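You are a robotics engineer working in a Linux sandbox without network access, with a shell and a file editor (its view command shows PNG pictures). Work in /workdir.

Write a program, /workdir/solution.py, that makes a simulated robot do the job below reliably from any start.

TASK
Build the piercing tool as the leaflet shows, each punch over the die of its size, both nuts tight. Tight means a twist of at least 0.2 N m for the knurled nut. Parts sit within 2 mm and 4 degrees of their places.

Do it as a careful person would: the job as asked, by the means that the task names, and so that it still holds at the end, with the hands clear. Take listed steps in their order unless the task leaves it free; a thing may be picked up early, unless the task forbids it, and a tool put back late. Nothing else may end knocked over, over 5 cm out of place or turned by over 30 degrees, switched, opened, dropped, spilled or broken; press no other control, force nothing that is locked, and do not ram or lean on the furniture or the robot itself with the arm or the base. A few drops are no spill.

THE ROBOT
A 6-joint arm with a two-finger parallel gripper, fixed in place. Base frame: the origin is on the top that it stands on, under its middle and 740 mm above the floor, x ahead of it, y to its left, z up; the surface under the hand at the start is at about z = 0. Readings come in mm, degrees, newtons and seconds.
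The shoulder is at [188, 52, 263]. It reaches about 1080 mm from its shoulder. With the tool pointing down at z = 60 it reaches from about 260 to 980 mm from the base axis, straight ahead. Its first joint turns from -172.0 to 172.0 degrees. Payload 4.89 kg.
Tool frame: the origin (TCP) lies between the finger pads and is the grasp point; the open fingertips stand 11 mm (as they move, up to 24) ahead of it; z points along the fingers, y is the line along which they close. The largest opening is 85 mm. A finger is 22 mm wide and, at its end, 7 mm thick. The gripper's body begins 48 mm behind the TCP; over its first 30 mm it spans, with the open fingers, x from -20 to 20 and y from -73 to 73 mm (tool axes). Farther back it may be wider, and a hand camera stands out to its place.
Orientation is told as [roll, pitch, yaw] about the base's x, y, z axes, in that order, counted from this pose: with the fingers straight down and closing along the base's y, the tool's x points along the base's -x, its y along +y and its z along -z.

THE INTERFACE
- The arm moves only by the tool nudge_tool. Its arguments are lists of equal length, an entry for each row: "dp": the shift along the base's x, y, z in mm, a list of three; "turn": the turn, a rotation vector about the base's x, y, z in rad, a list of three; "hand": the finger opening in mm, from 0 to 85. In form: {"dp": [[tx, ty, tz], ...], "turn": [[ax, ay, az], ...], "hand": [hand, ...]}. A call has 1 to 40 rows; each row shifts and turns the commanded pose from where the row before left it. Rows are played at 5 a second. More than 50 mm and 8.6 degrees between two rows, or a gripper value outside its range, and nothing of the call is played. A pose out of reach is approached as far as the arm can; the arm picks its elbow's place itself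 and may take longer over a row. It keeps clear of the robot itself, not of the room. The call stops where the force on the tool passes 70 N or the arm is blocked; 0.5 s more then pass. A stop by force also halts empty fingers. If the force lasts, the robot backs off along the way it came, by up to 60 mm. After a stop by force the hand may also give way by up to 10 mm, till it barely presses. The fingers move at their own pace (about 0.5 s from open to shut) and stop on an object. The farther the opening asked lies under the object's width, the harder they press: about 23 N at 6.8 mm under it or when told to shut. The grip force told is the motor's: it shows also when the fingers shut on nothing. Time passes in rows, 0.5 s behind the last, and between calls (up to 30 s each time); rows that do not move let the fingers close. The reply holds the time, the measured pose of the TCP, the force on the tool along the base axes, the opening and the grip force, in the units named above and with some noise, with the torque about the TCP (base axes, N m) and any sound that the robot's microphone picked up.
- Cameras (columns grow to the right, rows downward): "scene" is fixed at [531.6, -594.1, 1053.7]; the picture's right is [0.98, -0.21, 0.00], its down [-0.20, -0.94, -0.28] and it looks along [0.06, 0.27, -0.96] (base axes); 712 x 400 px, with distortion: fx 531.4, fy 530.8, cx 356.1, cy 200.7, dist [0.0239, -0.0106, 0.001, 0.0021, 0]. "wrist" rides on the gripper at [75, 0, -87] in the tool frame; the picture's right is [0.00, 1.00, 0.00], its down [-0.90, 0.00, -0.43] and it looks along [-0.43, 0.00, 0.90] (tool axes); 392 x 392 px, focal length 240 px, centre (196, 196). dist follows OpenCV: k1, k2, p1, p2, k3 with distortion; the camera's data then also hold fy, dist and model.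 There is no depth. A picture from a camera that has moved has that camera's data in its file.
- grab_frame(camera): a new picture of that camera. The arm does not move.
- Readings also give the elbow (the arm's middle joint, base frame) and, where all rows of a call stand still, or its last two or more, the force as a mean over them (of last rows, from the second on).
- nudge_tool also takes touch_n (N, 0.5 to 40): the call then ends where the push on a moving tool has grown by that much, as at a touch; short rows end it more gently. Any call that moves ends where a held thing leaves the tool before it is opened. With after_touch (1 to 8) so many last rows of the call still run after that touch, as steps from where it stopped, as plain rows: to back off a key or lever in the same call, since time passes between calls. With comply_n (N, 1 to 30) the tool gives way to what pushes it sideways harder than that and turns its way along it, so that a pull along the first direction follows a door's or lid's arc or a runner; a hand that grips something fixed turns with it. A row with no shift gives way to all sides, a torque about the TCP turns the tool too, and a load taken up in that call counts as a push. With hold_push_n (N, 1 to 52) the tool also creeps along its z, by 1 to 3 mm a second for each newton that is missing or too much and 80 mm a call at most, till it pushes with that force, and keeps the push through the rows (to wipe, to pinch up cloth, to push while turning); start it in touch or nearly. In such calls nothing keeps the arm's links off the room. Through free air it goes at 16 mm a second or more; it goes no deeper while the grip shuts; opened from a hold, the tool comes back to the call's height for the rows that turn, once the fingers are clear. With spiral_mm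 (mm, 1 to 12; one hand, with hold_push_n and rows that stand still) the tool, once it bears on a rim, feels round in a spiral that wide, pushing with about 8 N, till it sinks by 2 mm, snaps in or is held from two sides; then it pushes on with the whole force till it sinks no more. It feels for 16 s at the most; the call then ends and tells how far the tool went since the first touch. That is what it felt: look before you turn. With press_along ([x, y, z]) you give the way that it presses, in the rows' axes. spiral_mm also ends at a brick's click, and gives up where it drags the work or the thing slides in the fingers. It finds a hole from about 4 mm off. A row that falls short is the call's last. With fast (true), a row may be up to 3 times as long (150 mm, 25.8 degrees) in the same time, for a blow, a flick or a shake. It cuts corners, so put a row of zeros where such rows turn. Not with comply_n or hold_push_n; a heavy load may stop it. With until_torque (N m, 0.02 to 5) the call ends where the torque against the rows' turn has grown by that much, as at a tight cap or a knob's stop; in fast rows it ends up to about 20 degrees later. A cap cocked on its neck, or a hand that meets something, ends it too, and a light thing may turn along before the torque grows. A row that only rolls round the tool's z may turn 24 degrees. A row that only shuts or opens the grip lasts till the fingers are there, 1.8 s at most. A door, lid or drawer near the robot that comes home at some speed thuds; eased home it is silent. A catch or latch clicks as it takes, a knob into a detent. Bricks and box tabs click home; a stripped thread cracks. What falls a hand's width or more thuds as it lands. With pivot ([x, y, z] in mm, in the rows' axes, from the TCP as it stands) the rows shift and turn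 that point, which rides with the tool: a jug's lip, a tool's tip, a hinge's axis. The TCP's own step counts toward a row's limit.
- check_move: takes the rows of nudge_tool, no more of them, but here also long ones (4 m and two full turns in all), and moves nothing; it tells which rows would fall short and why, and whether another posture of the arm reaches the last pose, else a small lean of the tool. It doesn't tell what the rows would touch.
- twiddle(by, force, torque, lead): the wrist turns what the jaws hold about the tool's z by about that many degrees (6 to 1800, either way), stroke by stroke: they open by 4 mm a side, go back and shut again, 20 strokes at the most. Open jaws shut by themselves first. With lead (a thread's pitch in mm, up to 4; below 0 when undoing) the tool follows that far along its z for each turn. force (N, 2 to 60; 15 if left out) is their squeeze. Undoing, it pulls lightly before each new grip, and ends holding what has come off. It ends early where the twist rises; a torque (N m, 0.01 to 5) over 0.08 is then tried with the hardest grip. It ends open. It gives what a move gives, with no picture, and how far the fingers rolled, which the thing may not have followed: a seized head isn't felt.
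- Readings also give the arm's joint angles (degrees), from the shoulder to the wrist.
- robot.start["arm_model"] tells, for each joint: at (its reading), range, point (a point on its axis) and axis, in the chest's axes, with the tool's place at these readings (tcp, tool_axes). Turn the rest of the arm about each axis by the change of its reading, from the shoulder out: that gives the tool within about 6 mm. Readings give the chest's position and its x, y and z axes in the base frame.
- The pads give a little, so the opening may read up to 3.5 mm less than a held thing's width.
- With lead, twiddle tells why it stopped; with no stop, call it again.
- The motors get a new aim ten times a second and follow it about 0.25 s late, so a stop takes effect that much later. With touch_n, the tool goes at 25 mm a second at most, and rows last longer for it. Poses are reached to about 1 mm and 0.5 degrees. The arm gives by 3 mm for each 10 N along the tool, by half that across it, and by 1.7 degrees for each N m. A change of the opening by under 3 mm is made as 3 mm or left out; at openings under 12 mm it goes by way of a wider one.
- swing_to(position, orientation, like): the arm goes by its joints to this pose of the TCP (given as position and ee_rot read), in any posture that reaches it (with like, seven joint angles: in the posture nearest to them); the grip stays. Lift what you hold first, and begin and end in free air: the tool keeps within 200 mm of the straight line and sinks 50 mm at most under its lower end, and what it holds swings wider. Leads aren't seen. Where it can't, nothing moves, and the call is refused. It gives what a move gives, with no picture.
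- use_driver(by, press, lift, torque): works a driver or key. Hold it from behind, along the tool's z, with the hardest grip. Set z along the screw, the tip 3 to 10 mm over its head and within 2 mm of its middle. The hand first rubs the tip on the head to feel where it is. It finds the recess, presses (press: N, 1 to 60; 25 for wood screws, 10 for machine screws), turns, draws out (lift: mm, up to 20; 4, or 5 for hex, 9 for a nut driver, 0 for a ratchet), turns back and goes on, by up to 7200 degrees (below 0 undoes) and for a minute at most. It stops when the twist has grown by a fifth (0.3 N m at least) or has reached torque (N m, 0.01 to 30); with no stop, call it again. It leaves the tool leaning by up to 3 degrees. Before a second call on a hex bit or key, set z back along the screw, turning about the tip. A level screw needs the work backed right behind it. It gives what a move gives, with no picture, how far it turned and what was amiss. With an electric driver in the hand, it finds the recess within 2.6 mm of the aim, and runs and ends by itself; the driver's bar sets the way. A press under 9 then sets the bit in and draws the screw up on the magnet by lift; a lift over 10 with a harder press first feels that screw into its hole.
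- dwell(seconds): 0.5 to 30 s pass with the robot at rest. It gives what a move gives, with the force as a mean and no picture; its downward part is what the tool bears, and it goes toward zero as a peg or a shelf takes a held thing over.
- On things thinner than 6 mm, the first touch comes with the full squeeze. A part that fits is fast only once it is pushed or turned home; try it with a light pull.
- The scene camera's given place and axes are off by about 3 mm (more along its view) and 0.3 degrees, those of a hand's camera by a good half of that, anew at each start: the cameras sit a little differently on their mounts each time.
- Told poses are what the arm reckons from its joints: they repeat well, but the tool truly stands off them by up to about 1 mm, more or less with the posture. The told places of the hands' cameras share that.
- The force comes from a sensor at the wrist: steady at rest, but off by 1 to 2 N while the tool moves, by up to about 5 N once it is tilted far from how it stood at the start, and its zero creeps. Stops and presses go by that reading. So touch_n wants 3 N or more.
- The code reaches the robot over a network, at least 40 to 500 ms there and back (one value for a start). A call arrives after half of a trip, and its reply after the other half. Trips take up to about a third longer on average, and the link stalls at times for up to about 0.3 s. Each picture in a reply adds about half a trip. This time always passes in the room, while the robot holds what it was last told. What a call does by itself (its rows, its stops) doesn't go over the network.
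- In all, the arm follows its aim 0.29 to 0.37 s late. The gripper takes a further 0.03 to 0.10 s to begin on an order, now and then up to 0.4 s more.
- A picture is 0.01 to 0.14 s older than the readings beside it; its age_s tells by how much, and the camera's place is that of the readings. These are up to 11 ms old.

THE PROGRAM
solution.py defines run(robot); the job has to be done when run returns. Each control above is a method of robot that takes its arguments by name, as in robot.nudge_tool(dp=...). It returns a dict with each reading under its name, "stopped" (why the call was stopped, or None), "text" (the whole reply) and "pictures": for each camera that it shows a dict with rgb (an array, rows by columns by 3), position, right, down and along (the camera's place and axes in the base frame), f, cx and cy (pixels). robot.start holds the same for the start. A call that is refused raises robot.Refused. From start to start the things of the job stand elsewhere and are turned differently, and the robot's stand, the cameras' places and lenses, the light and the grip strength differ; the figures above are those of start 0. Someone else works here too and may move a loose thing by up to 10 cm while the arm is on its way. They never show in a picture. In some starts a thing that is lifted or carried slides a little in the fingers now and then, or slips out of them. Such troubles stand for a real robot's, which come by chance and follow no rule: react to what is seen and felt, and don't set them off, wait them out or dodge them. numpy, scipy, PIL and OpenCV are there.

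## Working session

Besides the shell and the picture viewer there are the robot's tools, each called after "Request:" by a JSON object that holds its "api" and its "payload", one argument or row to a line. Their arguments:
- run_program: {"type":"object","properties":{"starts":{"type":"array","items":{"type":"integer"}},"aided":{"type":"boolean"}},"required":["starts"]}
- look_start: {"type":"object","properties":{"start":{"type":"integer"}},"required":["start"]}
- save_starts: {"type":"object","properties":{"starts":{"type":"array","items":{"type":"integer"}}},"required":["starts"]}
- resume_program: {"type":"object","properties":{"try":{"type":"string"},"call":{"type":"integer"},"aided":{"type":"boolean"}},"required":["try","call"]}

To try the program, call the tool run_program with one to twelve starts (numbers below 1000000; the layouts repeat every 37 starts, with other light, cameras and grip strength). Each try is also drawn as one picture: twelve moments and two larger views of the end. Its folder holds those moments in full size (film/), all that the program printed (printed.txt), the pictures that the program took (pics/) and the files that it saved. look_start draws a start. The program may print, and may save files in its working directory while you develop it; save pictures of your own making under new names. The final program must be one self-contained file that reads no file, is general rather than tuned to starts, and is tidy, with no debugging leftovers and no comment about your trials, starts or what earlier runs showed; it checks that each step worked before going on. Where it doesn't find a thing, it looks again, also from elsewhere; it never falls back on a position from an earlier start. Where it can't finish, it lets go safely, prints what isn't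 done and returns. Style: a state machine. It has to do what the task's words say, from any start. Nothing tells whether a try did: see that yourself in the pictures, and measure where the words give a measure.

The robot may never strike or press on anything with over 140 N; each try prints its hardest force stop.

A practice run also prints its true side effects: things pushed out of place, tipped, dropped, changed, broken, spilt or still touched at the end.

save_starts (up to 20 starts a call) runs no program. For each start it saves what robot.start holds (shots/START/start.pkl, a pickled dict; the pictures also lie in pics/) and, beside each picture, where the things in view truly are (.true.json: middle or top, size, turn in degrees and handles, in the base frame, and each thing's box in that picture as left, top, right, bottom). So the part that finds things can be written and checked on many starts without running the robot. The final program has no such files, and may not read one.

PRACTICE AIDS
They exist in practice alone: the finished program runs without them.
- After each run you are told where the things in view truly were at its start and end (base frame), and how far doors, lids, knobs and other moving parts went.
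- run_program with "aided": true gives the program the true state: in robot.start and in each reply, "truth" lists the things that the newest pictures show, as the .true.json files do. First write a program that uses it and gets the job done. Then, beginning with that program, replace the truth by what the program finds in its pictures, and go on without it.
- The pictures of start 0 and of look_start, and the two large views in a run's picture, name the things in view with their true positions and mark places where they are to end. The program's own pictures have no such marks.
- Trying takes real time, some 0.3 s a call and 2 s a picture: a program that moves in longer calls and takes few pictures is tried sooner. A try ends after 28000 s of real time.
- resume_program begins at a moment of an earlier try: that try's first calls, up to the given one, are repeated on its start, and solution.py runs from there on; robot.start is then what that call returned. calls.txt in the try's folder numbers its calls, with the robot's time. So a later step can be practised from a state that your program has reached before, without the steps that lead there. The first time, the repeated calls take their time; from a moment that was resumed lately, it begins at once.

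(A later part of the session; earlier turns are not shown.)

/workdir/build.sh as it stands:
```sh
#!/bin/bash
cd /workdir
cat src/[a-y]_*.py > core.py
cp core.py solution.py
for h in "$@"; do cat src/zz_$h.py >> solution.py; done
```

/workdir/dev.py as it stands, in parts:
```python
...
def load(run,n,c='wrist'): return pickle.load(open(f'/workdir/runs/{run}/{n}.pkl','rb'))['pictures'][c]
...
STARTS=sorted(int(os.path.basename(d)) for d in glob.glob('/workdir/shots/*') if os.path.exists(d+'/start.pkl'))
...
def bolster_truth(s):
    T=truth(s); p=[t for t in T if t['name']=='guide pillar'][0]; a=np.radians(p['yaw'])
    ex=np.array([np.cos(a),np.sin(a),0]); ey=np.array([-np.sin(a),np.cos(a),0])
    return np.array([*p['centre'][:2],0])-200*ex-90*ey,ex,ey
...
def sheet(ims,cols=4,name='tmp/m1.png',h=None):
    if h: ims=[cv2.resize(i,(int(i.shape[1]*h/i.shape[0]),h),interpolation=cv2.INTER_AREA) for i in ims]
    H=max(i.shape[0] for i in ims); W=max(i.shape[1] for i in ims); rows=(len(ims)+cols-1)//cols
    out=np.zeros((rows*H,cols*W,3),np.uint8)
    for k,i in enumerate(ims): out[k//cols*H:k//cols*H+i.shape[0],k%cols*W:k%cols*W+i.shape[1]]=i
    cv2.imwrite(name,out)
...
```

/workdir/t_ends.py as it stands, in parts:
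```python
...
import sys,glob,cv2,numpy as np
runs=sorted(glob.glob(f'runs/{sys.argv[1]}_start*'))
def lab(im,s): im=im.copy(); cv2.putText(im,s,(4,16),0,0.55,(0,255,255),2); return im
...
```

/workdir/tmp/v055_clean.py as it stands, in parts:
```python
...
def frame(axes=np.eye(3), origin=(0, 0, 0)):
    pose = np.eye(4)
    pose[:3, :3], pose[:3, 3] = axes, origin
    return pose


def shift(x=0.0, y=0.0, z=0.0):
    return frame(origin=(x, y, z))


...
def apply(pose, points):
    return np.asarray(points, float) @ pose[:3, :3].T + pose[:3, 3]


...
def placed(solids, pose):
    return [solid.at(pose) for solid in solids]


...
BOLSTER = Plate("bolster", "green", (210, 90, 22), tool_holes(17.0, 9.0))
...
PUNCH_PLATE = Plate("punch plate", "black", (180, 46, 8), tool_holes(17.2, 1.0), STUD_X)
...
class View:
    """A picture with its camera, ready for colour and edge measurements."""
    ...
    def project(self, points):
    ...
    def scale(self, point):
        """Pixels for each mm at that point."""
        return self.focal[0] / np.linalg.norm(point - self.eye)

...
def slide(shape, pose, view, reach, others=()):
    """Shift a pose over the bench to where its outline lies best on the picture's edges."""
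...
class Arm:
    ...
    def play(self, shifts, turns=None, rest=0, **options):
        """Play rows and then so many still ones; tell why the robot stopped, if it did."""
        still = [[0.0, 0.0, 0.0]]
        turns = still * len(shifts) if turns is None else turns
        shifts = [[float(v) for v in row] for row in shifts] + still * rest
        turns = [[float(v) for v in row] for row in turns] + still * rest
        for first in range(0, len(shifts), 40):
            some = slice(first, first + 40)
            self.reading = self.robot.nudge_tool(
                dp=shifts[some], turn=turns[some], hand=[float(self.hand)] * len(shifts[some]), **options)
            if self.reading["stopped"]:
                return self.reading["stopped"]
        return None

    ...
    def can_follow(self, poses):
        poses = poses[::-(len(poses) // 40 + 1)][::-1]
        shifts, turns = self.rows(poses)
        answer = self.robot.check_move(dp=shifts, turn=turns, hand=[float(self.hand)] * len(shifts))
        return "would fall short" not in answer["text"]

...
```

View /workdir/tmp/ends.png

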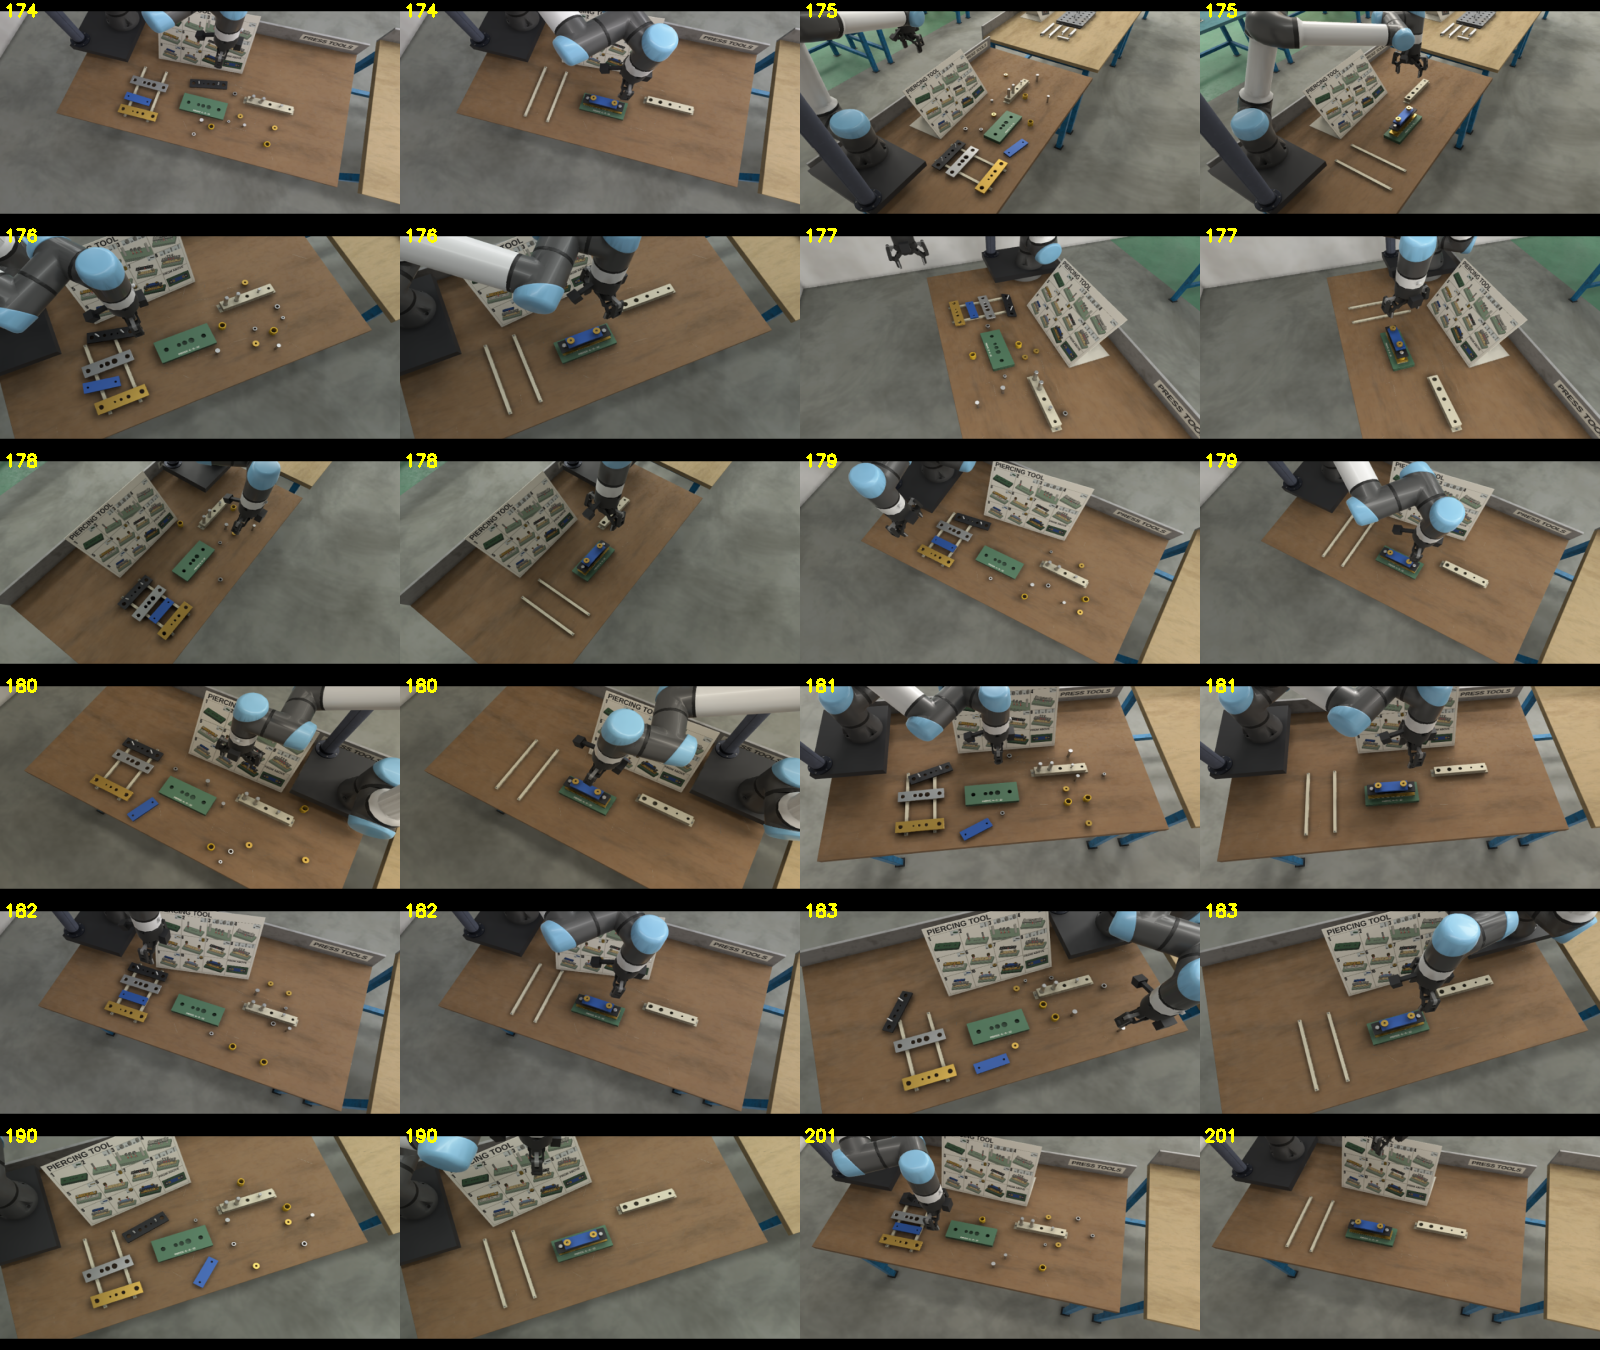

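View /workdir/tmp/wrists.png

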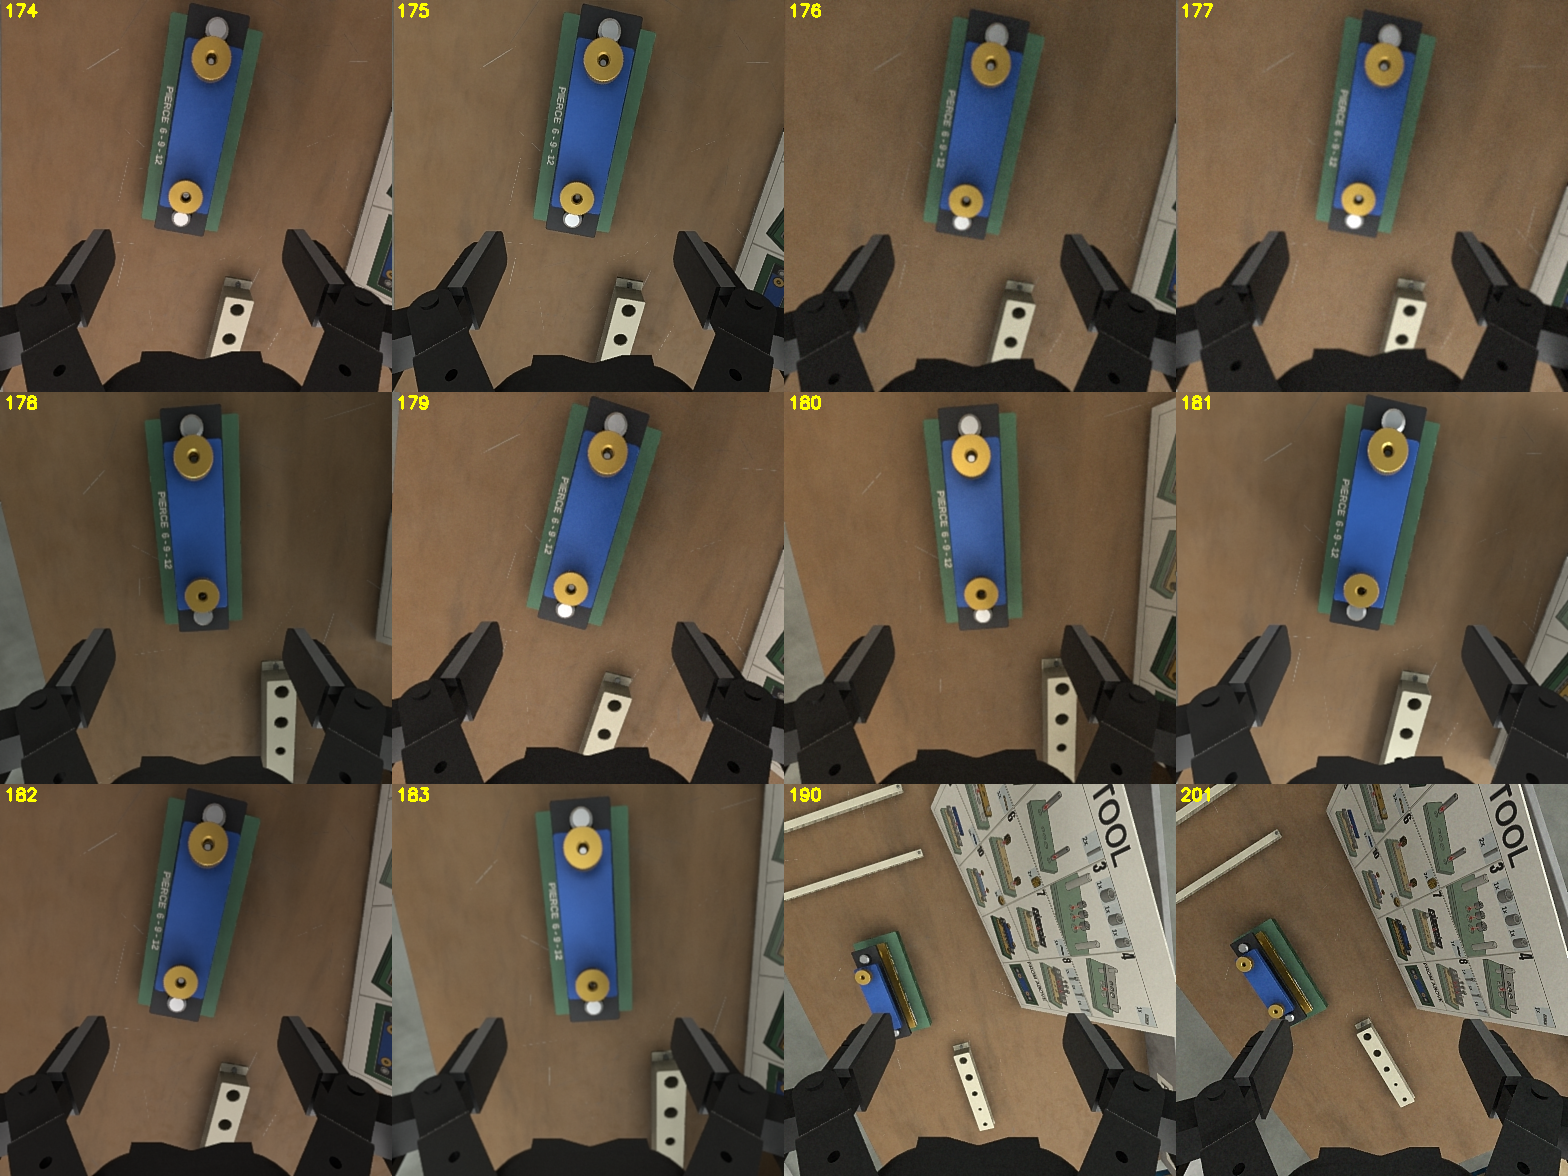

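```bash
cd /workdir && cat dev.py | head -60; cat runs/055_start190/pics/001_*.json 2>/dev/null | head -30; ls runs/055_start190/pics | head; sed -n 1,60p src/b_vision.py
```

```text
import numpy as np, cv2, json, pickle
def cam(p):
    R=np.array([p['right'],p['down'],p['along']],float)
    K=np.array([[p['f'],0,p['cx']],[0,p.get('fy',p['f']),p['cy']],[0,0,1.]])
    return np.array(p['position'],float),R,K,np.array(p.get('dist',np.zeros(5)),float)
def back(p,uv,z=0):
    c,R,K,d=cam(p)
    n=cv2.undistortPoints(np.array(uv,float).reshape(-1,1,2),K,d).reshape(-1,2)
    r=np.c_[n,np.ones(len(n))]@R
    return c+r*((z-c[2])/r[:,2])[:,None]
def start(s): return pickle.load(open(f'/workdir/shots/{s}/start.pkl','rb'))
def proj(p,P):
    c,R,K,d=cam(p)
    q=(np.asarray(P,float).reshape(-1,3)-c)@R.T
    return cv2.projectPoints(q,np.zeros(3),np.zeros(3),K,d)[0].reshape(-1,2)
def rect(p,o,ex,ey,xr,yr,s=6,grid=10):
    xs=np.arange(xr[0],xr[1],1/s); ys=np.arange(yr[1],yr[0],-1/s)
    X,Y=np.meshgrid(xs,ys); P=np.array(o)+X[...,None]*np.array(ex)+Y[...,None]*np.array(ey)
    uv=proj(p,P).reshape(*X.shape,2).astype(np.float32)-0.5
    im=cv2.remap(p['rgb'][...,::-1],uv[...,0],uv[...,1],cv2.INTER_CUBIC)
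    if grid:
        for x in np.arange(np.ceil(xr[0]/grid)*grid,xr[1],grid):
            i=int(round((x-xr[0])*s)); cv2.line(im,(i,0),(i,8),(0,0,255),1); cv2.putText(im,str(int(x)),(i-8,20),0,0.35,(0,0,255),1)
            for y in np.arange(np.ceil(yr[0]/grid)*grid,yr[1],grid): cv2.circle(im,(i,int(round((yr[1]-y)*s))),1,(0,0,255),-1)
        for y in np.arange(np.ceil(yr[0]/grid)*grid,yr[1],grid):
            i=int(round((yr[1]-y)*s)); cv2.putText(im,str(int(y)),(2,i+3),0,0.35,(0,0,255),1)
    return im
def load(run,n,c='wrist'): return pickle.load(open(f'/workdir/runs/{run}/{n}.pkl','rb'))['pictures'][c]
import os,glob
STARTS=sorted(int(os.path.basename(d)) for d in glob.glob('/workdir/shots/*') if os.path.exists(d+'/start.pkl'))
def truth(s):
    T=json.load(open(f'/workdir/shots/{s}/pics/000_scene.true.json'))['things']
    return T
def bolster_truth(s):
    T=truth(s); p=[t for t in T if t['name']=='guide pillar'][0]; a=np.radians(p['yaw'])
    ex=np.array([np.cos(a),np.sin(a),0]); ey=np.array([-np.sin(a),np.cos(a),0])
    return np.array([*p['centre'][:2],0])-200*ex-90*ey,ex,ey
def draw(view,items,k=2,others=()):
    import core as C
    im=cv2.resize(view.rgb[...,::-1].astype(np.uint8),None,fx=k,fy=k,interpolation=cv2.INTER_CUBIC)
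    for it in items:
        shape,pose=it[:2]
        P,T,_=C.outline(shape,pose,view,others)
        uv=(view.project(C.apply(pose,P))+0.5)*k-0.5
        for u in uv: cv2.circle(im,(int(round(u[0])),int(round(u[1]))),0 if k<3 else 1,(0,0,255),-1)
        if len(it)>2 and len(uv): cv2.putText(im,it[2],(int(uv[:,0].max())+2,int(uv[:,1].mean())),0,0.45,(255,255,0),1)
    return im
def sheet(ims,cols=4,name='tmp/m1.png',h=None):
    if h: ims=[cv2.resize(i,(int(i.shape[1]*h/i.shape[0]),h),interpolation=cv2.INTER_AREA) for i in ims]
    H=max(i.shape[0] for i in ims); W=max(i.shape[1] for i in ims); rows=(len(ims)+cols-1)//cols
    out=np.zeros((rows*H,cols*W,3),np.uint8)
    for k,i in enumerate(ims): out[k//cols*H:k//cols*H+i.shape[0],k%cols*W:k%cols*W+i.shape[1]]=i
    cv2.imwrite(name,out)
class Fake:
    Refused=KeyError
    def __init__(s,e): s.start=e['state']; s.e=e
    def grab_frame(s,camera): return {'pictures':{camera:s.e['pic']}}
def view_of(e,mount=np.eye(4)):
    import core as C
    a=C.Arm(Fake(e)); a.mount=mount; return a.look(e['cam'])
000_scene.json
000_scene.png
000_wrist.json
000_wrist.png
002_scene.json
002_scene.png
005_wrist.json
005_wrist.png
009_wrist.json
009_wrist.png


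# ---------------------------------------------------------------- pictures

DARK_FLANK = 0.8    # a steel rod that lies on the bench looks so much thinner on either side


class View:
    """A picture with its camera, ready for colour and edge measurements."""

    def __init__(self, picture, blockers=(), mount=np.eye(4)):
        axes = np.array([picture["right"], picture["down"], picture["along"]], float).T
        self.told = frame(Rotation.from_matrix(axes).as_matrix(), picture["position"])
        self.camera = self.told @ mount
        self.focal = np.array([picture["f"], picture.get("fy", picture["f"])], float)
        self.centre = np.array([picture["cx"], picture["cy"]], float) - 0.5
        self.dist = np.array(picture.get("dist", np.zeros(5)), float)
        self.blockers = list(blockers)
        self.rgb = np.asarray(picture["rgb"], np.float32)[..., :3]
        self.size = np.array(self.rgb.shape[1::-1])
        red, green, blue = cv2.split(cv2.GaussianBlur(self.rgb, (0, 0), 0.7))
        level = (red + green + blue) / 3
        channels = np.dstack([level, 0.8 * (red - blue), green - (red + blue) / 2])
        self.gx = cv2.Scharr(channels, cv2.CV_32F, 1, 0) / 32
        self.gy = cv2.Scharr(channels, cv2.CV_32F, 0, 1) / 32
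        self.faint = 1.5 + 1.2 * float(np.median(np.linalg.norm(self.gx, axis=2)))
        red, green, blue = np.log(red + 8), np.log(green + 8), np.log(blue + 8)
        tone = np.dstack([(red + green + blue) / 3, red - blue, green - (red + blue) / 2])
        wood = (np.abs(tone[..., 1] - 0.52) < 0.26) & (np.abs(tone[..., 2] - 0.03) < 0.07)
        self.tone = tone - (np.median(tone[wood], 0) if wood.any() else np.zeros(3, np.float32))

    @property
    def eye(self):
        return self.camera[:3, 3]

    def project(self, points):
        q = (np.asarray(points, float) - self.eye) @ self.camera[:3, :3]
        xy = q[..., :2] / np.maximum(q[..., 2:], 1.0)
        if self.dist.any():
            k1, k2, p1, p2, k3 = self.dist[:5]
            x, y = np.moveaxis(np.clip(xy, -1.3, 1.3), -1, 0)
            r2 = x * x + y * y
            gain = 1 + r2 * (k1 + r2 * (k2 + r2 * k3))
            xy = np.stack([x * gain + 2 * p1 * x * y + p2 * (r2 + 2 * x * x),
                           y * gain + p1 * (r2 + 2 * y * y) + 2 * p2 * x * y], -1)
        return xy * self.focal + self.centre

    def scale(self, point):
        """Pixels for each mm at that point."""
        return self.focal[0] / np.linalg.norm(point - self.eye)

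    def along_sight(self, point, z):
        """The point at height z that shows in the same place as the given one."""
        return self.eye + (point - self.eye) * (z - self.eye[2]) / (point[2] - self.eye[2])

    def sees(self, points, others=()):
        uv = self.project(points)
        seen = ((uv > 3) & (uv < self.size - 4)).all(1)
        solids = [*self.blockers, *others]
        if solids and seen.any():
```

```bash
cd /workdir && cat > t_hidden.py <<'EOF'
# usage: t_hidden.py run -> for each try, the pictures that show bushes, springs and punches just before they are covered
from dev import *; import core as C, sys, re
def views(r):
    for j in sorted(glob.glob(r+'/pics/*wrist.json')):
        p=json.load(open(j)); p['rgb']=cv2.imread(j[:-4]+'png')[...,::-1]
        if 'position' not in p: print(p.keys()); raise SystemExit
        yield os.path.basename(j)[:3],C.View(p)
ims=[]
for r in sorted(glob.glob(f'runs/{sys.argv[1]}_start*')):
    s=int(r.split('start')[1]); o,ex,ey=bolster_truth(s%37) if s%37 in STARTS else (None,)*3
    B=C.frame(np.c_[ex,ey,C.UP],o); V=list(views(r))
    for shapes,z in ((C.BUSHES,31),([C.SPRING],71),(C.PUNCHES,88)):
        seats=[q for q in C.SEATS if q.shape in shapes]; c=C.apply(B,(0,0,z))
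        def sc(v):
            if not (np.abs(v.project(c)/v.size-0.5)<0.4).all() or v.scale(c)<0.9: return -1
            return min(C.slide(q.shape,B@C.shift(q.x,0,q.z),v,3,C.placed(C.BOLSTER.solids,B)+([] if z<80 else C.placed(C.PUNCH_PLATE.solids,B@C.shift(z=C.PLATE_Z))))[0] for q in seats)
        n,v=max(V,key=lambda nv:sc(nv[1]))
        xs,ys=np.meshgrid(np.arange(-100,100,0.5),np.arange(32,-32,-0.5)); P=C.apply(B,np.stack([xs,ys,xs*0+z],-1))
        uv=v.project(P).astype(np.float32); im=cv2.remap(v.rgb[...,::-1].astype(np.uint8),uv[...,0],uv[...,1],cv2.INTER_CUBIC)
        cv2.putText(im,f'{s}:{n}',(2,12),0,0.45,(0,255,255),1); ims.append(im)
sheet(ims,3,'tmp/m1.png')
EOF
timeout 550 ./py t_hidden.py 055
```

```text
(no output)
```

View /workdir/tmp/m1.png

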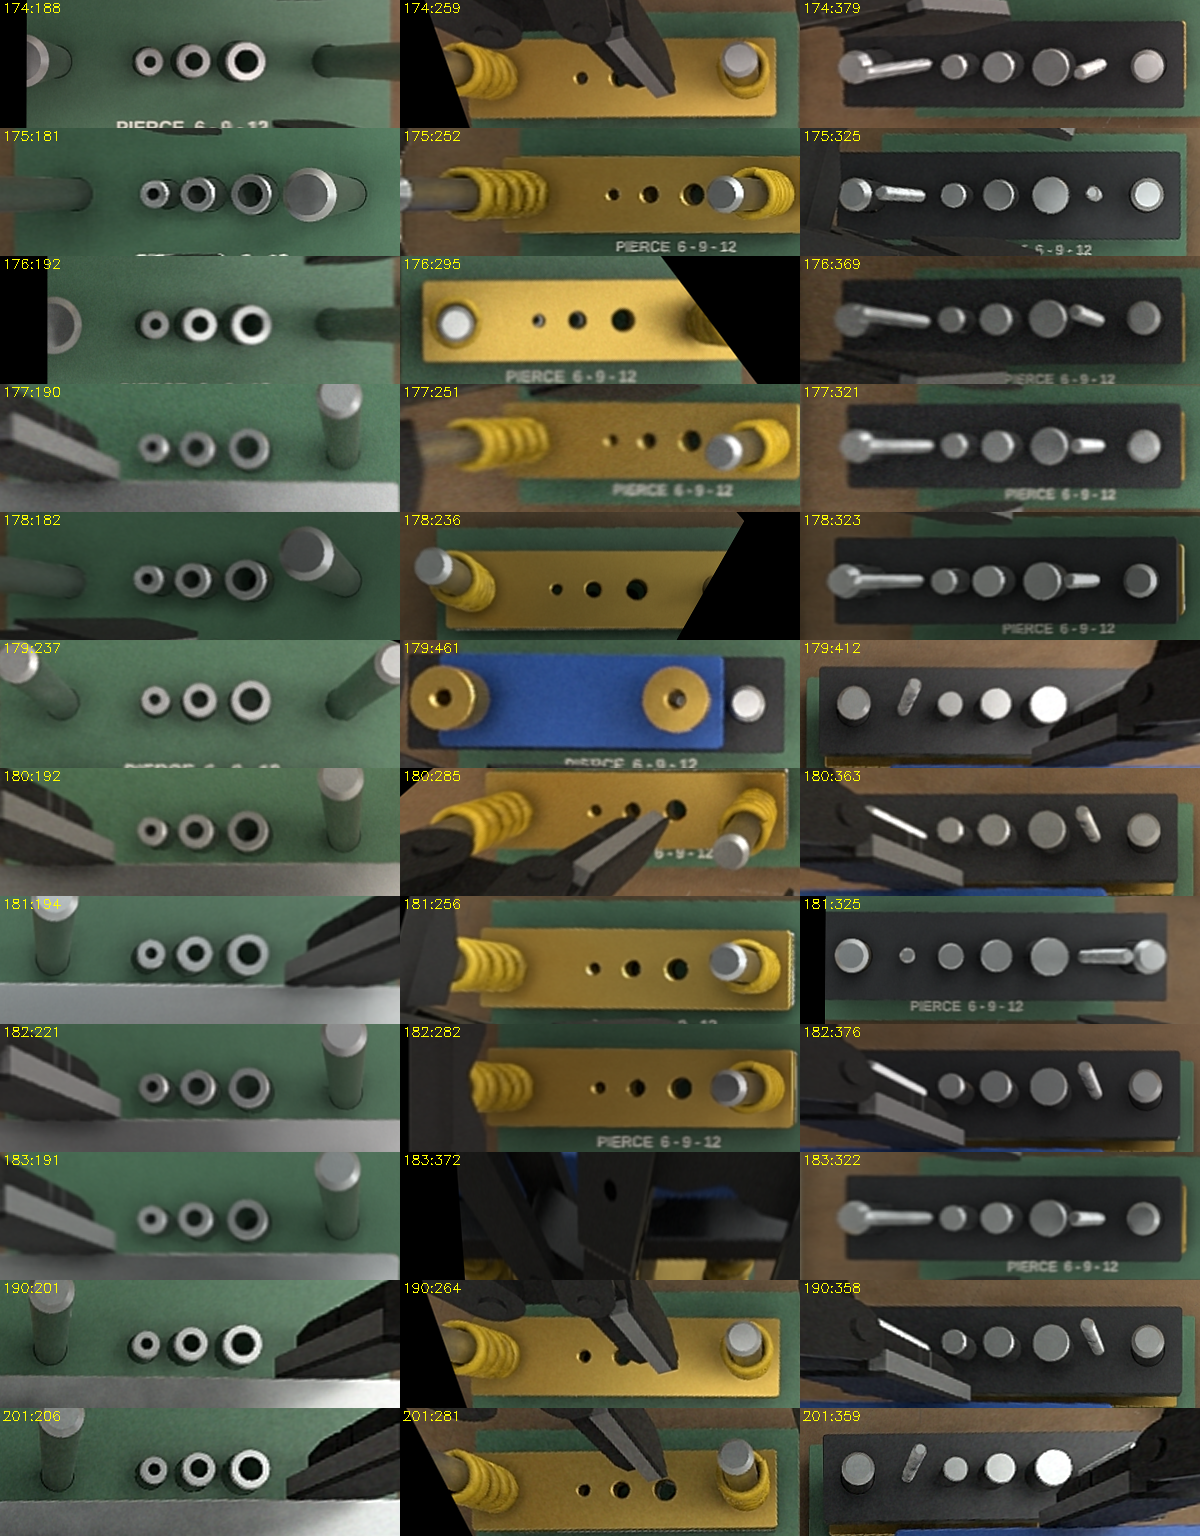

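```bash
cd /workdir && awk '$1>=330 && $1<=470' runs/055_start190/calls.txt | awk '{printf "%s:%s(%s) ", $1,$4,$2} END{print ""}' | sed 's/nudge_tool/n/g; s/check_move/c/g; s/grab_frame/G/g'; ls runs/055_start190/pics/*wrist.png | awk -F/ '{print substr($4,1,3)}' | tr '\n' ' '
```

```text
330:G(613.3) 331:n(615.7) 332:n(617.6) 333:n(620.4) 334:n(622.3) 335:n(623.6) 336:n(625.0) 337:G(625.4) 338:c(626.4) 339:n(628.5) 340:G(628.9) 341:n(632.2) 342:twiddle(696.7) 343:twiddle(762.6) 344:twiddle(785.5) 345:n(786.8) 346:c(787.6) 347:n(791.2) 348:G(791.6) 349:n(795.5) 350:n(797.5) 351:n(798.8) 352:c(799.3) 353:n(802.8) 354:G(803.2) 355:n(805.6) 356:n(807.5) 357:n(810.3) 358:n(812.1) 359:n(814.5) 360:n(816.4) 361:n(818.7) 362:n(820.5) 363:n(823.0) 364:n(824.9) 365:n(827.4) 366:n(829.0) 367:n(830.3) 368:c(830.8) 369:n(832.2) 370:G(832.6) 371:n(835.1) 372:n(837.0) 373:n(839.8) 374:n(841.7) 375:n(843.5) 376:n(845.4) 377:n(848.2) 378:n(850.1) 379:n(852.2) 380:n(854.1) 381:n(856.5) 382:n(858.2) 383:n(859.5) 384:c(859.9) 385:n(861.4) 386:G(861.8) 387:n(864.2) 388:n(866.0) 389:n(869.2) 390:n(871.0) 391:n(872.9) 392:n(874.8) 393:n(877.5) 394:n(879.3) 395:n(881.7) 396:n(883.5) 397:n(886.1) 398:n(887.8) 399:n(889.0) 400:c(889.7) 401:n(891.8) 402:G(892.1) 403:n(894.6) 404:n(896.5) 405:n(900.8) 406:n(902.6) 407:n(903.9) 408:n(905.3) 409:c(906.0) 410:n(907.8) 411:G(908.2) 412:n(913.2) 413:n(915.3) 414:n(916.6) 415:c(917.2) 416:n(919.8) 417:G(920.2) 418:n(922.6) 419:n(924.5) 420:n(926.8) 421:n(928.6) 422:n(931.4) 423:n(933.3) 424:n(935.4) 425:n(937.2) 426:n(939.8) 427:n(941.7) 428:n(944.1) 429:n(945.7) 430:n(947.0) 431:c(947.5) 432:n(949.0) 433:G(949.4) 434:n(951.8) 435:n(953.7) 436:n(956.5) 437:n(958.4) 438:n(960.8) 439:n(962.6) 440:n(964.9) 441:n(966.7) 442:n(969.0) 443:n(970.9) 444:n(973.5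) 445:n(975.2) 446:n(976.5) 447:n(977.8) 448:c(978.3) 449:n(979.7) 450:G(980.1) 451:n(982.5) 452:n(984.4) 453:n(987.6) 454:n(989.4) 455:n(991.8) 456:n(993.7) 457:n(995.9) 458:n(997.8) 459:n(1000.2) 460:n(1002.1) 461:n(1005.2) 462:n(1007.0) 463:n(1008.3) 464:n(1009.8) 465:G(1010.1) 466:c(1011.1) 467:n(1012.5) 468:G(1012.9) 469:n(1016.2) 470:twiddle(1081.0) 
000 005 009 013 017 021 024 028 032 036 039 043 047 050 054 057 061 064 068 071 075 078 082 090 098 102 109 118 121 128 137 140 147 155 161 173 176 183 191 194 201 209 212 219 227 230 237 244 248 256 264 267 274 281 284 291 298 302 308 318 324 332 335 341 349 352 358 366 369 375 382 386 396 403 419 436 453 462 468 485 502 518 521 531 538 544 550 557 568 578 
```

```bash
cd /workdir && ./py - <<'EOF'
from dev import *
ims=[]
for n in (382,386,396,403,419,436,453,462,468,485,502,518,521,531,538,544):
    im=cv2.imread(f'runs/055_start190/pics/{n}_wrist.png'); cv2.putText(im,str(n),(4,16),0,0.55,(0,255,255),2); ims.append(im)
sheet(ims,4,'tmp/m1.png')
EOF
```

```text
(no output)
```

View /workdir/tmp/m1.png

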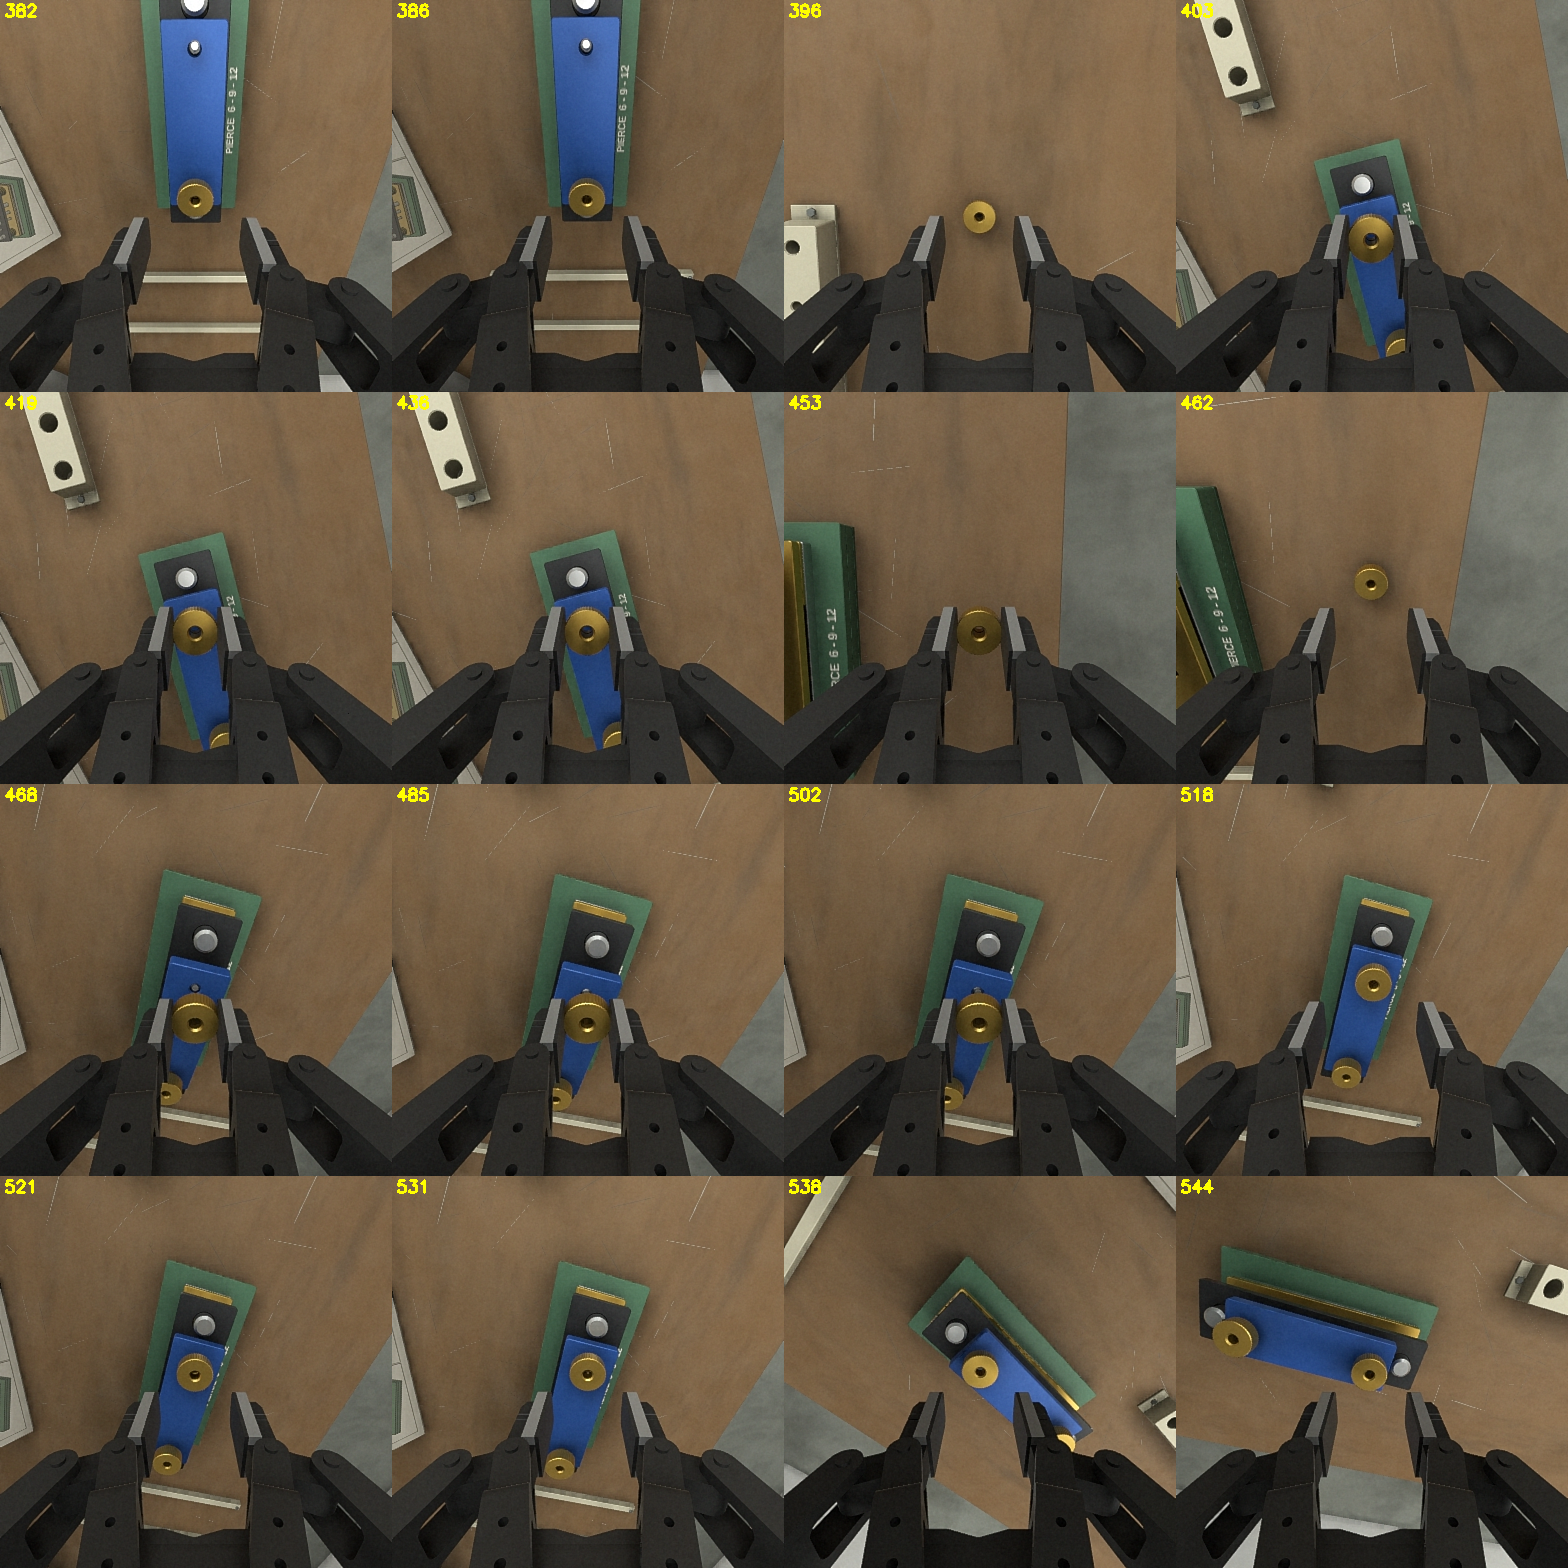

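```bash
cd /workdir && cat src/zz_dev.py && ./build.sh dev
```

```text
import pickle, time, sys, traceback
np.set_printoptions(precision=1, suppress=True, linewidth=200)
class Tap:
    def __init__(s, robot):
        s.r = robot; s.start = robot.start; s.Refused = robot.Refused; s.last = robot.start; s.log = []; s.tag = ''; s.n = 0; s.f = open('trace.txt', 'w'); s.job = None; s.moves = []; s.seen = []
    def say(s, *a):
        print(*a, file=s.f, flush=True)
    def __getattr__(s, name):
        def call(**k):
            s.n += 1
            o = getattr(s.r, name)(**k)
            if name == 'grab_frame':
                j = s.job; T = lambda t: t and (t.shape.name, t.pose.copy(), t.score)
                s.log.append(dict(n=s.n, tag=s.tag, cam=k['camera'], pic=o['pictures'][k['camera']], truth=o.get('truth'), mount=j.arm.mount.copy(),
                    state={a: b for a, b in s.last.items() if a not in ('pictures', 'text', 'truth')}, held=T(j.held), place=j.place, part=T(j.part),
                    mistaken=list(j.bench.mistaken), loose=[T(t) for t in j.bench.loose], built=[T(t) for t in j.bench.built], fixtures=[T(t) for t in j.bench.fixtures]))
            elif name != 'check_move':
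                s.last = o
                s.moves.append(dict(n=s.n, tag=s.tag, name=name, args=k, **{a: b for a, b in o.items() if a not in ('pictures', 'truth')}))
                extra = {a: b for a, b in k.items() if a not in ('dp', 'turn', 'hand')}
                heard = [l for l in o['text'].split('\n') if l.startswith('heard')]
                st = (o['stopped'] or '').replace('the force on the tool changed by as much as was asked', 'touch').split('; the commanded')[0]
                if o['stopped'] or (extra and s.tag != 'pick') or heard:
                    s.say(f"      #{s.n} {name[:5]} {list(extra.values())} pos {o['position']} F {o['ft_force']} o {o['opening']} g {o['grip_force']} {o.get('fingers rolled', '')} | {st[:110]} {heard or ''}")
            elif 'would fall short' in o['text']: s.say('      check', o['text'][:140].replace('\n', ' '))
            return o
        return call

def true_of(tap, thing, pose):
    T = [t for t in (tap.log[-1]['truth'] or []) if t['name'] == thing.shape.name]
    if not T: return ''
    h = STUD_TOP if thing.shape is PUNCH_PLATE else thing.shape.height
    mid = apply(pose, (0, 0, h / 2))
    t = min(T, key=lambda t: np.linalg.norm(mid - t['centre']))
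    return f"err {mid - t['centre']} tilt {angle(pose[:3, 2], UP):.1f}/{t['tilt']}"

_located = located; SEEN = []
def located(*a):
    SEEN.append(_located(*a)); return SEEN[-1]

STATES = 'make_way tidy find_bolster find_leaflet calibrate survey next_part approach sight search drag pick stage aim insert release check run_down tighten square recover finish give_up'.split()
def wrap(name):
    f = getattr(Job, name)
    def g(self):
        tap = self.arm.robot; tap.tag = name; n0 = tap.n; before = self.held; del SEEN[:]
        seen = lambda: ' '.join(f"[{t.shape.name.split()[-1]} {t.score:.2f} {t.pose[:3, 3]}]" for t in SEEN)
        try:
            nxt = f(self)
        except Exception as e:
            tap.say(f"  !! {name} #{n0}-{tap.n} t={tap.last['clock']}: {str(e)[:80]} {seen()}" + ('' if isinstance(e, Setback) else 'EXC ' + traceback.format_exc())); raise
        info = ''
        if name == 'next_part': tap.say(f"== {len(self.bench.built)} {self.seat.shape.name if len(self.bench.built) <= 16 else ''} #{tap.n} t={tap.last['clock']}"); return nxt
        if name == 'find_leaflet': info = [(t.pose[:2, 3], round(t.score, 2)) for t in self.bench.fixtures]
        if name in ('make_way', 'tidy'): info = (nxt.__name__, self.leaflet.pose[:2, 3], [(t['centre'], t['yaw']) for t in (tap.log[-1]['truth'] or []) if 'leaflet' in t['name']])
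        if name == 'calibrate': info = (self.bolster.pose[:3, 3], self.arm.mount[:3, 3])
        if name == 'survey': info = ([round(t.score, 2) for t in self.bench.fixtures], len(self.bench.loose), ' '.join(f'{t.score:.2f}' for t in self.bench.loose))
        if name == 'search': info = '-' if not self.bench.candidates(self.seat.shape) else [(t.middle, round(t.score, 2), true_of(tap, t, t.pose)) for t in self.bench.candidates(self.seat.shape)]
        if name == 'sight': info = f"{self.part.pose[:3, 3]} {self.part.score:.2f} {true_of(tap, self.part, self.part.pose)} lean {angle(self.grip.tool[:3, 2], -UP):.0f} cost {self.grip.cost:.1f}"
        if name == 'aim' and self.held and tap.log[-1]['n'] > n0:
            d = inverse(before.pose) @ self.held.pose
            info = f"held {self.held.score:.2f} d {self.held.pose[:3, 3] - before.pose[:3, 3]} {angle(d[:3, 2], UP):.1f} {true_of(tap, self.held, self.arm.pose @ self.held.pose)} | {seen()}"
        if name == 'square': info = [(t['name'][:7], t['centre'], t['yaw']) for t in (tap.log[-1]['truth'] or []) if t['name'] in ('punch plate', 'guide pillar')], [(t.pose[:2, 3], round(np.degrees(np.arctan2(t.pose[1, 0], t.pose[0, 0])), 1)) for t in self.bench.built if t.shape in (BOLSTER, PUNCH_PLATE)]
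        if name == 'insert': info = f"short {self.carried.pose[2, 3] - self.place[2, 3]:.1f}"
        if name in ('check', 'tighten', 'run_down'): info = f"{seen()} {true_of(tap, SEEN[0], SEEN[0].pose)}"
        if info or name not in ('approach', 'pick', 'release'): tap.say(f"  {name} #{n0}-{tap.n}", info)
        return nxt
    g.__name__ = name; setattr(Job, name, g)
for _n in STATES:
    if hasattr(Job, _n): wrap(_n)

def run(robot):
    t0 = time.time(); tap = Tap(robot); tap.job = Job(tap)
    try: tap.job.run()
    except Exception: traceback.print_exc(); tap.say(traceback.format_exc())
    tap.say('real', round(time.time() - t0), 'cpu', round(time.process_time()), 'sim', tap.last['clock'])
    pickle.dump(tap.log, open('log.pkl', 'wb')); pickle.dump(tap.moves, open('moves.pkl', 'wb'))
```

Request:
{"api": "run_program", "payload": {
  "starts": [190,176],
  "aided": true
}}

```text
start 190: the program ran to its end; ended at 1169 s after 434 calls; force stops 0; side effects: none; picture: runs/056_start190/film.png
truly, at the start (base frame, mm): guide pillar middle [750.0, -240.0, 48.0], turned 0.0 degrees; guide pillar middle [795.0, -240.0, 48.0], turned 0.0 degrees; small die bush middle [629.0, -254.0, 9.0], turned -70.0 degrees; medium die bush middle [728.0, -395.0, 9.0], turned -5.0 degrees; large die bush middle [970.0, -479.0, 9.0], turned 79.0 degrees; die plate middle [268.0, -338.0, 15.0], turned 4.0 degrees; stripper plate middle [270.0, -446.0, 15.0], turned 0.0 degrees; die spring middle [848.0, -154.0, 15.0], turned -101.0 degrees; die spring middle [969.0, -315.0, 15.0], turned 125.0 degrees; punch plate middle [444.0, -216.0, 19.0], turned -166.0 degrees; small punch middle [885.0, -240.0, 31.0], turned 0.0 degrees; medium punch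 middle [1030.0, -383.0, 27.0], turned -16.0 degrees; large punch middle [735.0, -301.0, 27.0], turned -166.0 degrees; backing plate middle [594.0, -467.0, 5.0], turned 42.0 degrees; knurled nut middle [950.0, -376.0, 9.0], turned 48.0 degrees; knurled nut middle [772.0, -505.0, 9.0], turned 172.0 degrees
truly, at the end (base frame, mm): guide pillar middle [622.0, -330.0, 48.0], turned -12.0 degrees; guide pillar middle [478.0, -330.0, 48.0], turned -34.0 degrees; die plate middle [550.0, -330.0, 27.0], turned 0.0 degrees; stripper plate middle [550.0, -330.0, 36.0], turned -1.0 degrees; punch plate middle [550.0, -330.0, 90.0], turned 0.0 degrees; backing plate middle [549.0, -329.0, 94.0], turned 0.0 degrees; knurled nut middle [596.0, -330.0, 108.0], turned -12.0 degrees; knurled nut middle [504.0, -330.0, 108.0], turned 152.0 degrees; piercing tool leaflet middle [451.0, -25.0, 133.0], turned 9.0 degrees; tool bolster middle [550.0, -330.0, 11.0], turned 0.0 degrees
approach: the large die bush is out of reach
aim: stopped in row 31: the held thing left the tool; the commanded pose is now the measured one
The piercing tool is built and both nuts are tight.

start 176: the program ran to its end; ended at 1400 s after 426 calls; force stops 0; side effects: none; picture: runs/056_start176/film.png
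truly, at the start (base frame, mm): guide pillar middle [750.0, -240.0, 48.0], turned 0.0 degrees; guide pillar middle [795.0, -240.0, 48.0], turned 0.0 degrees; small die bush middle [922.0, -375.0, 9.0], turned -150.0 degrees; medium die bush middle [806.0, -376.0, 9.0], turned -154.0 degrees; large die bush middle [926.0, -323.0, 9.0], turned 69.0 degrees; die plate middle [270.0, -298.0, 15.0], turned 0.0 degrees; stripper plate middle [270.0, -446.0, 15.0], turned 0.0 degrees; die spring middle [702.0, -318.0, 15.0], turned 14.0 degrees; die spring middle [862.0, -413.0, 15.0], turned 154.0 degrees; punch plate middle [317.0, -188.0, 28.0], turned 165.0 degrees; small punch middle [885.0, -240.0, 31.0], turned 0.0 degrees; medium punch middle [839.0, -478.0, 27.0], turned -48.0 degrees; large punch middle [638.0, -412.0, 27.0], turned -70.0 degrees; backing plate middle [225.0, -367.0, 15.0], turned -8.0 degrees; knurled nut middle [781.0, -433.0, 9.0], turned 117.0 degrees; knurled nut middle [865.0, -175.0, 9.0], turned 62.0 degrees
truly, at the end (base frame, mm): guide pillar middle [478.0, -330.0, 48.0], turned -34.0 degrees; guide pillar middle [622.0, -331.0, 48.0], turned -12.0 degrees; die plate middle [550.0, -330.0, 27.0], turned 0.0 degrees; stripper plate middle [550.0, -330.0, 36.0], turned -1.0 degrees; punch plate middle [550.0, -330.0, 90.0], turned 0.0 degrees; backing plate middle [550.0, -330.0, 94.0], turned -1.0 degrees; knurled nut middle [596.0, -331.0, 108.0], turned 75.0 degrees; knurled nut middle [504.0, -330.0, 108.0], turned 15.0 degrees; tool bolster middle [550.0, -330.0, 11.0], turned 0.0 degrees; piercing tool leaflet middle [492.0, -20.0, 133.0], turned 6.0 degrees
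tighten: the nut is not tight yet
tighten: the nut is not tight yet
tighten: the nut is not tight yet
tighten: the nut is not tight yet
tighten: the nut is not tight yet
The piercing tool is built and both nuts are tight.
```

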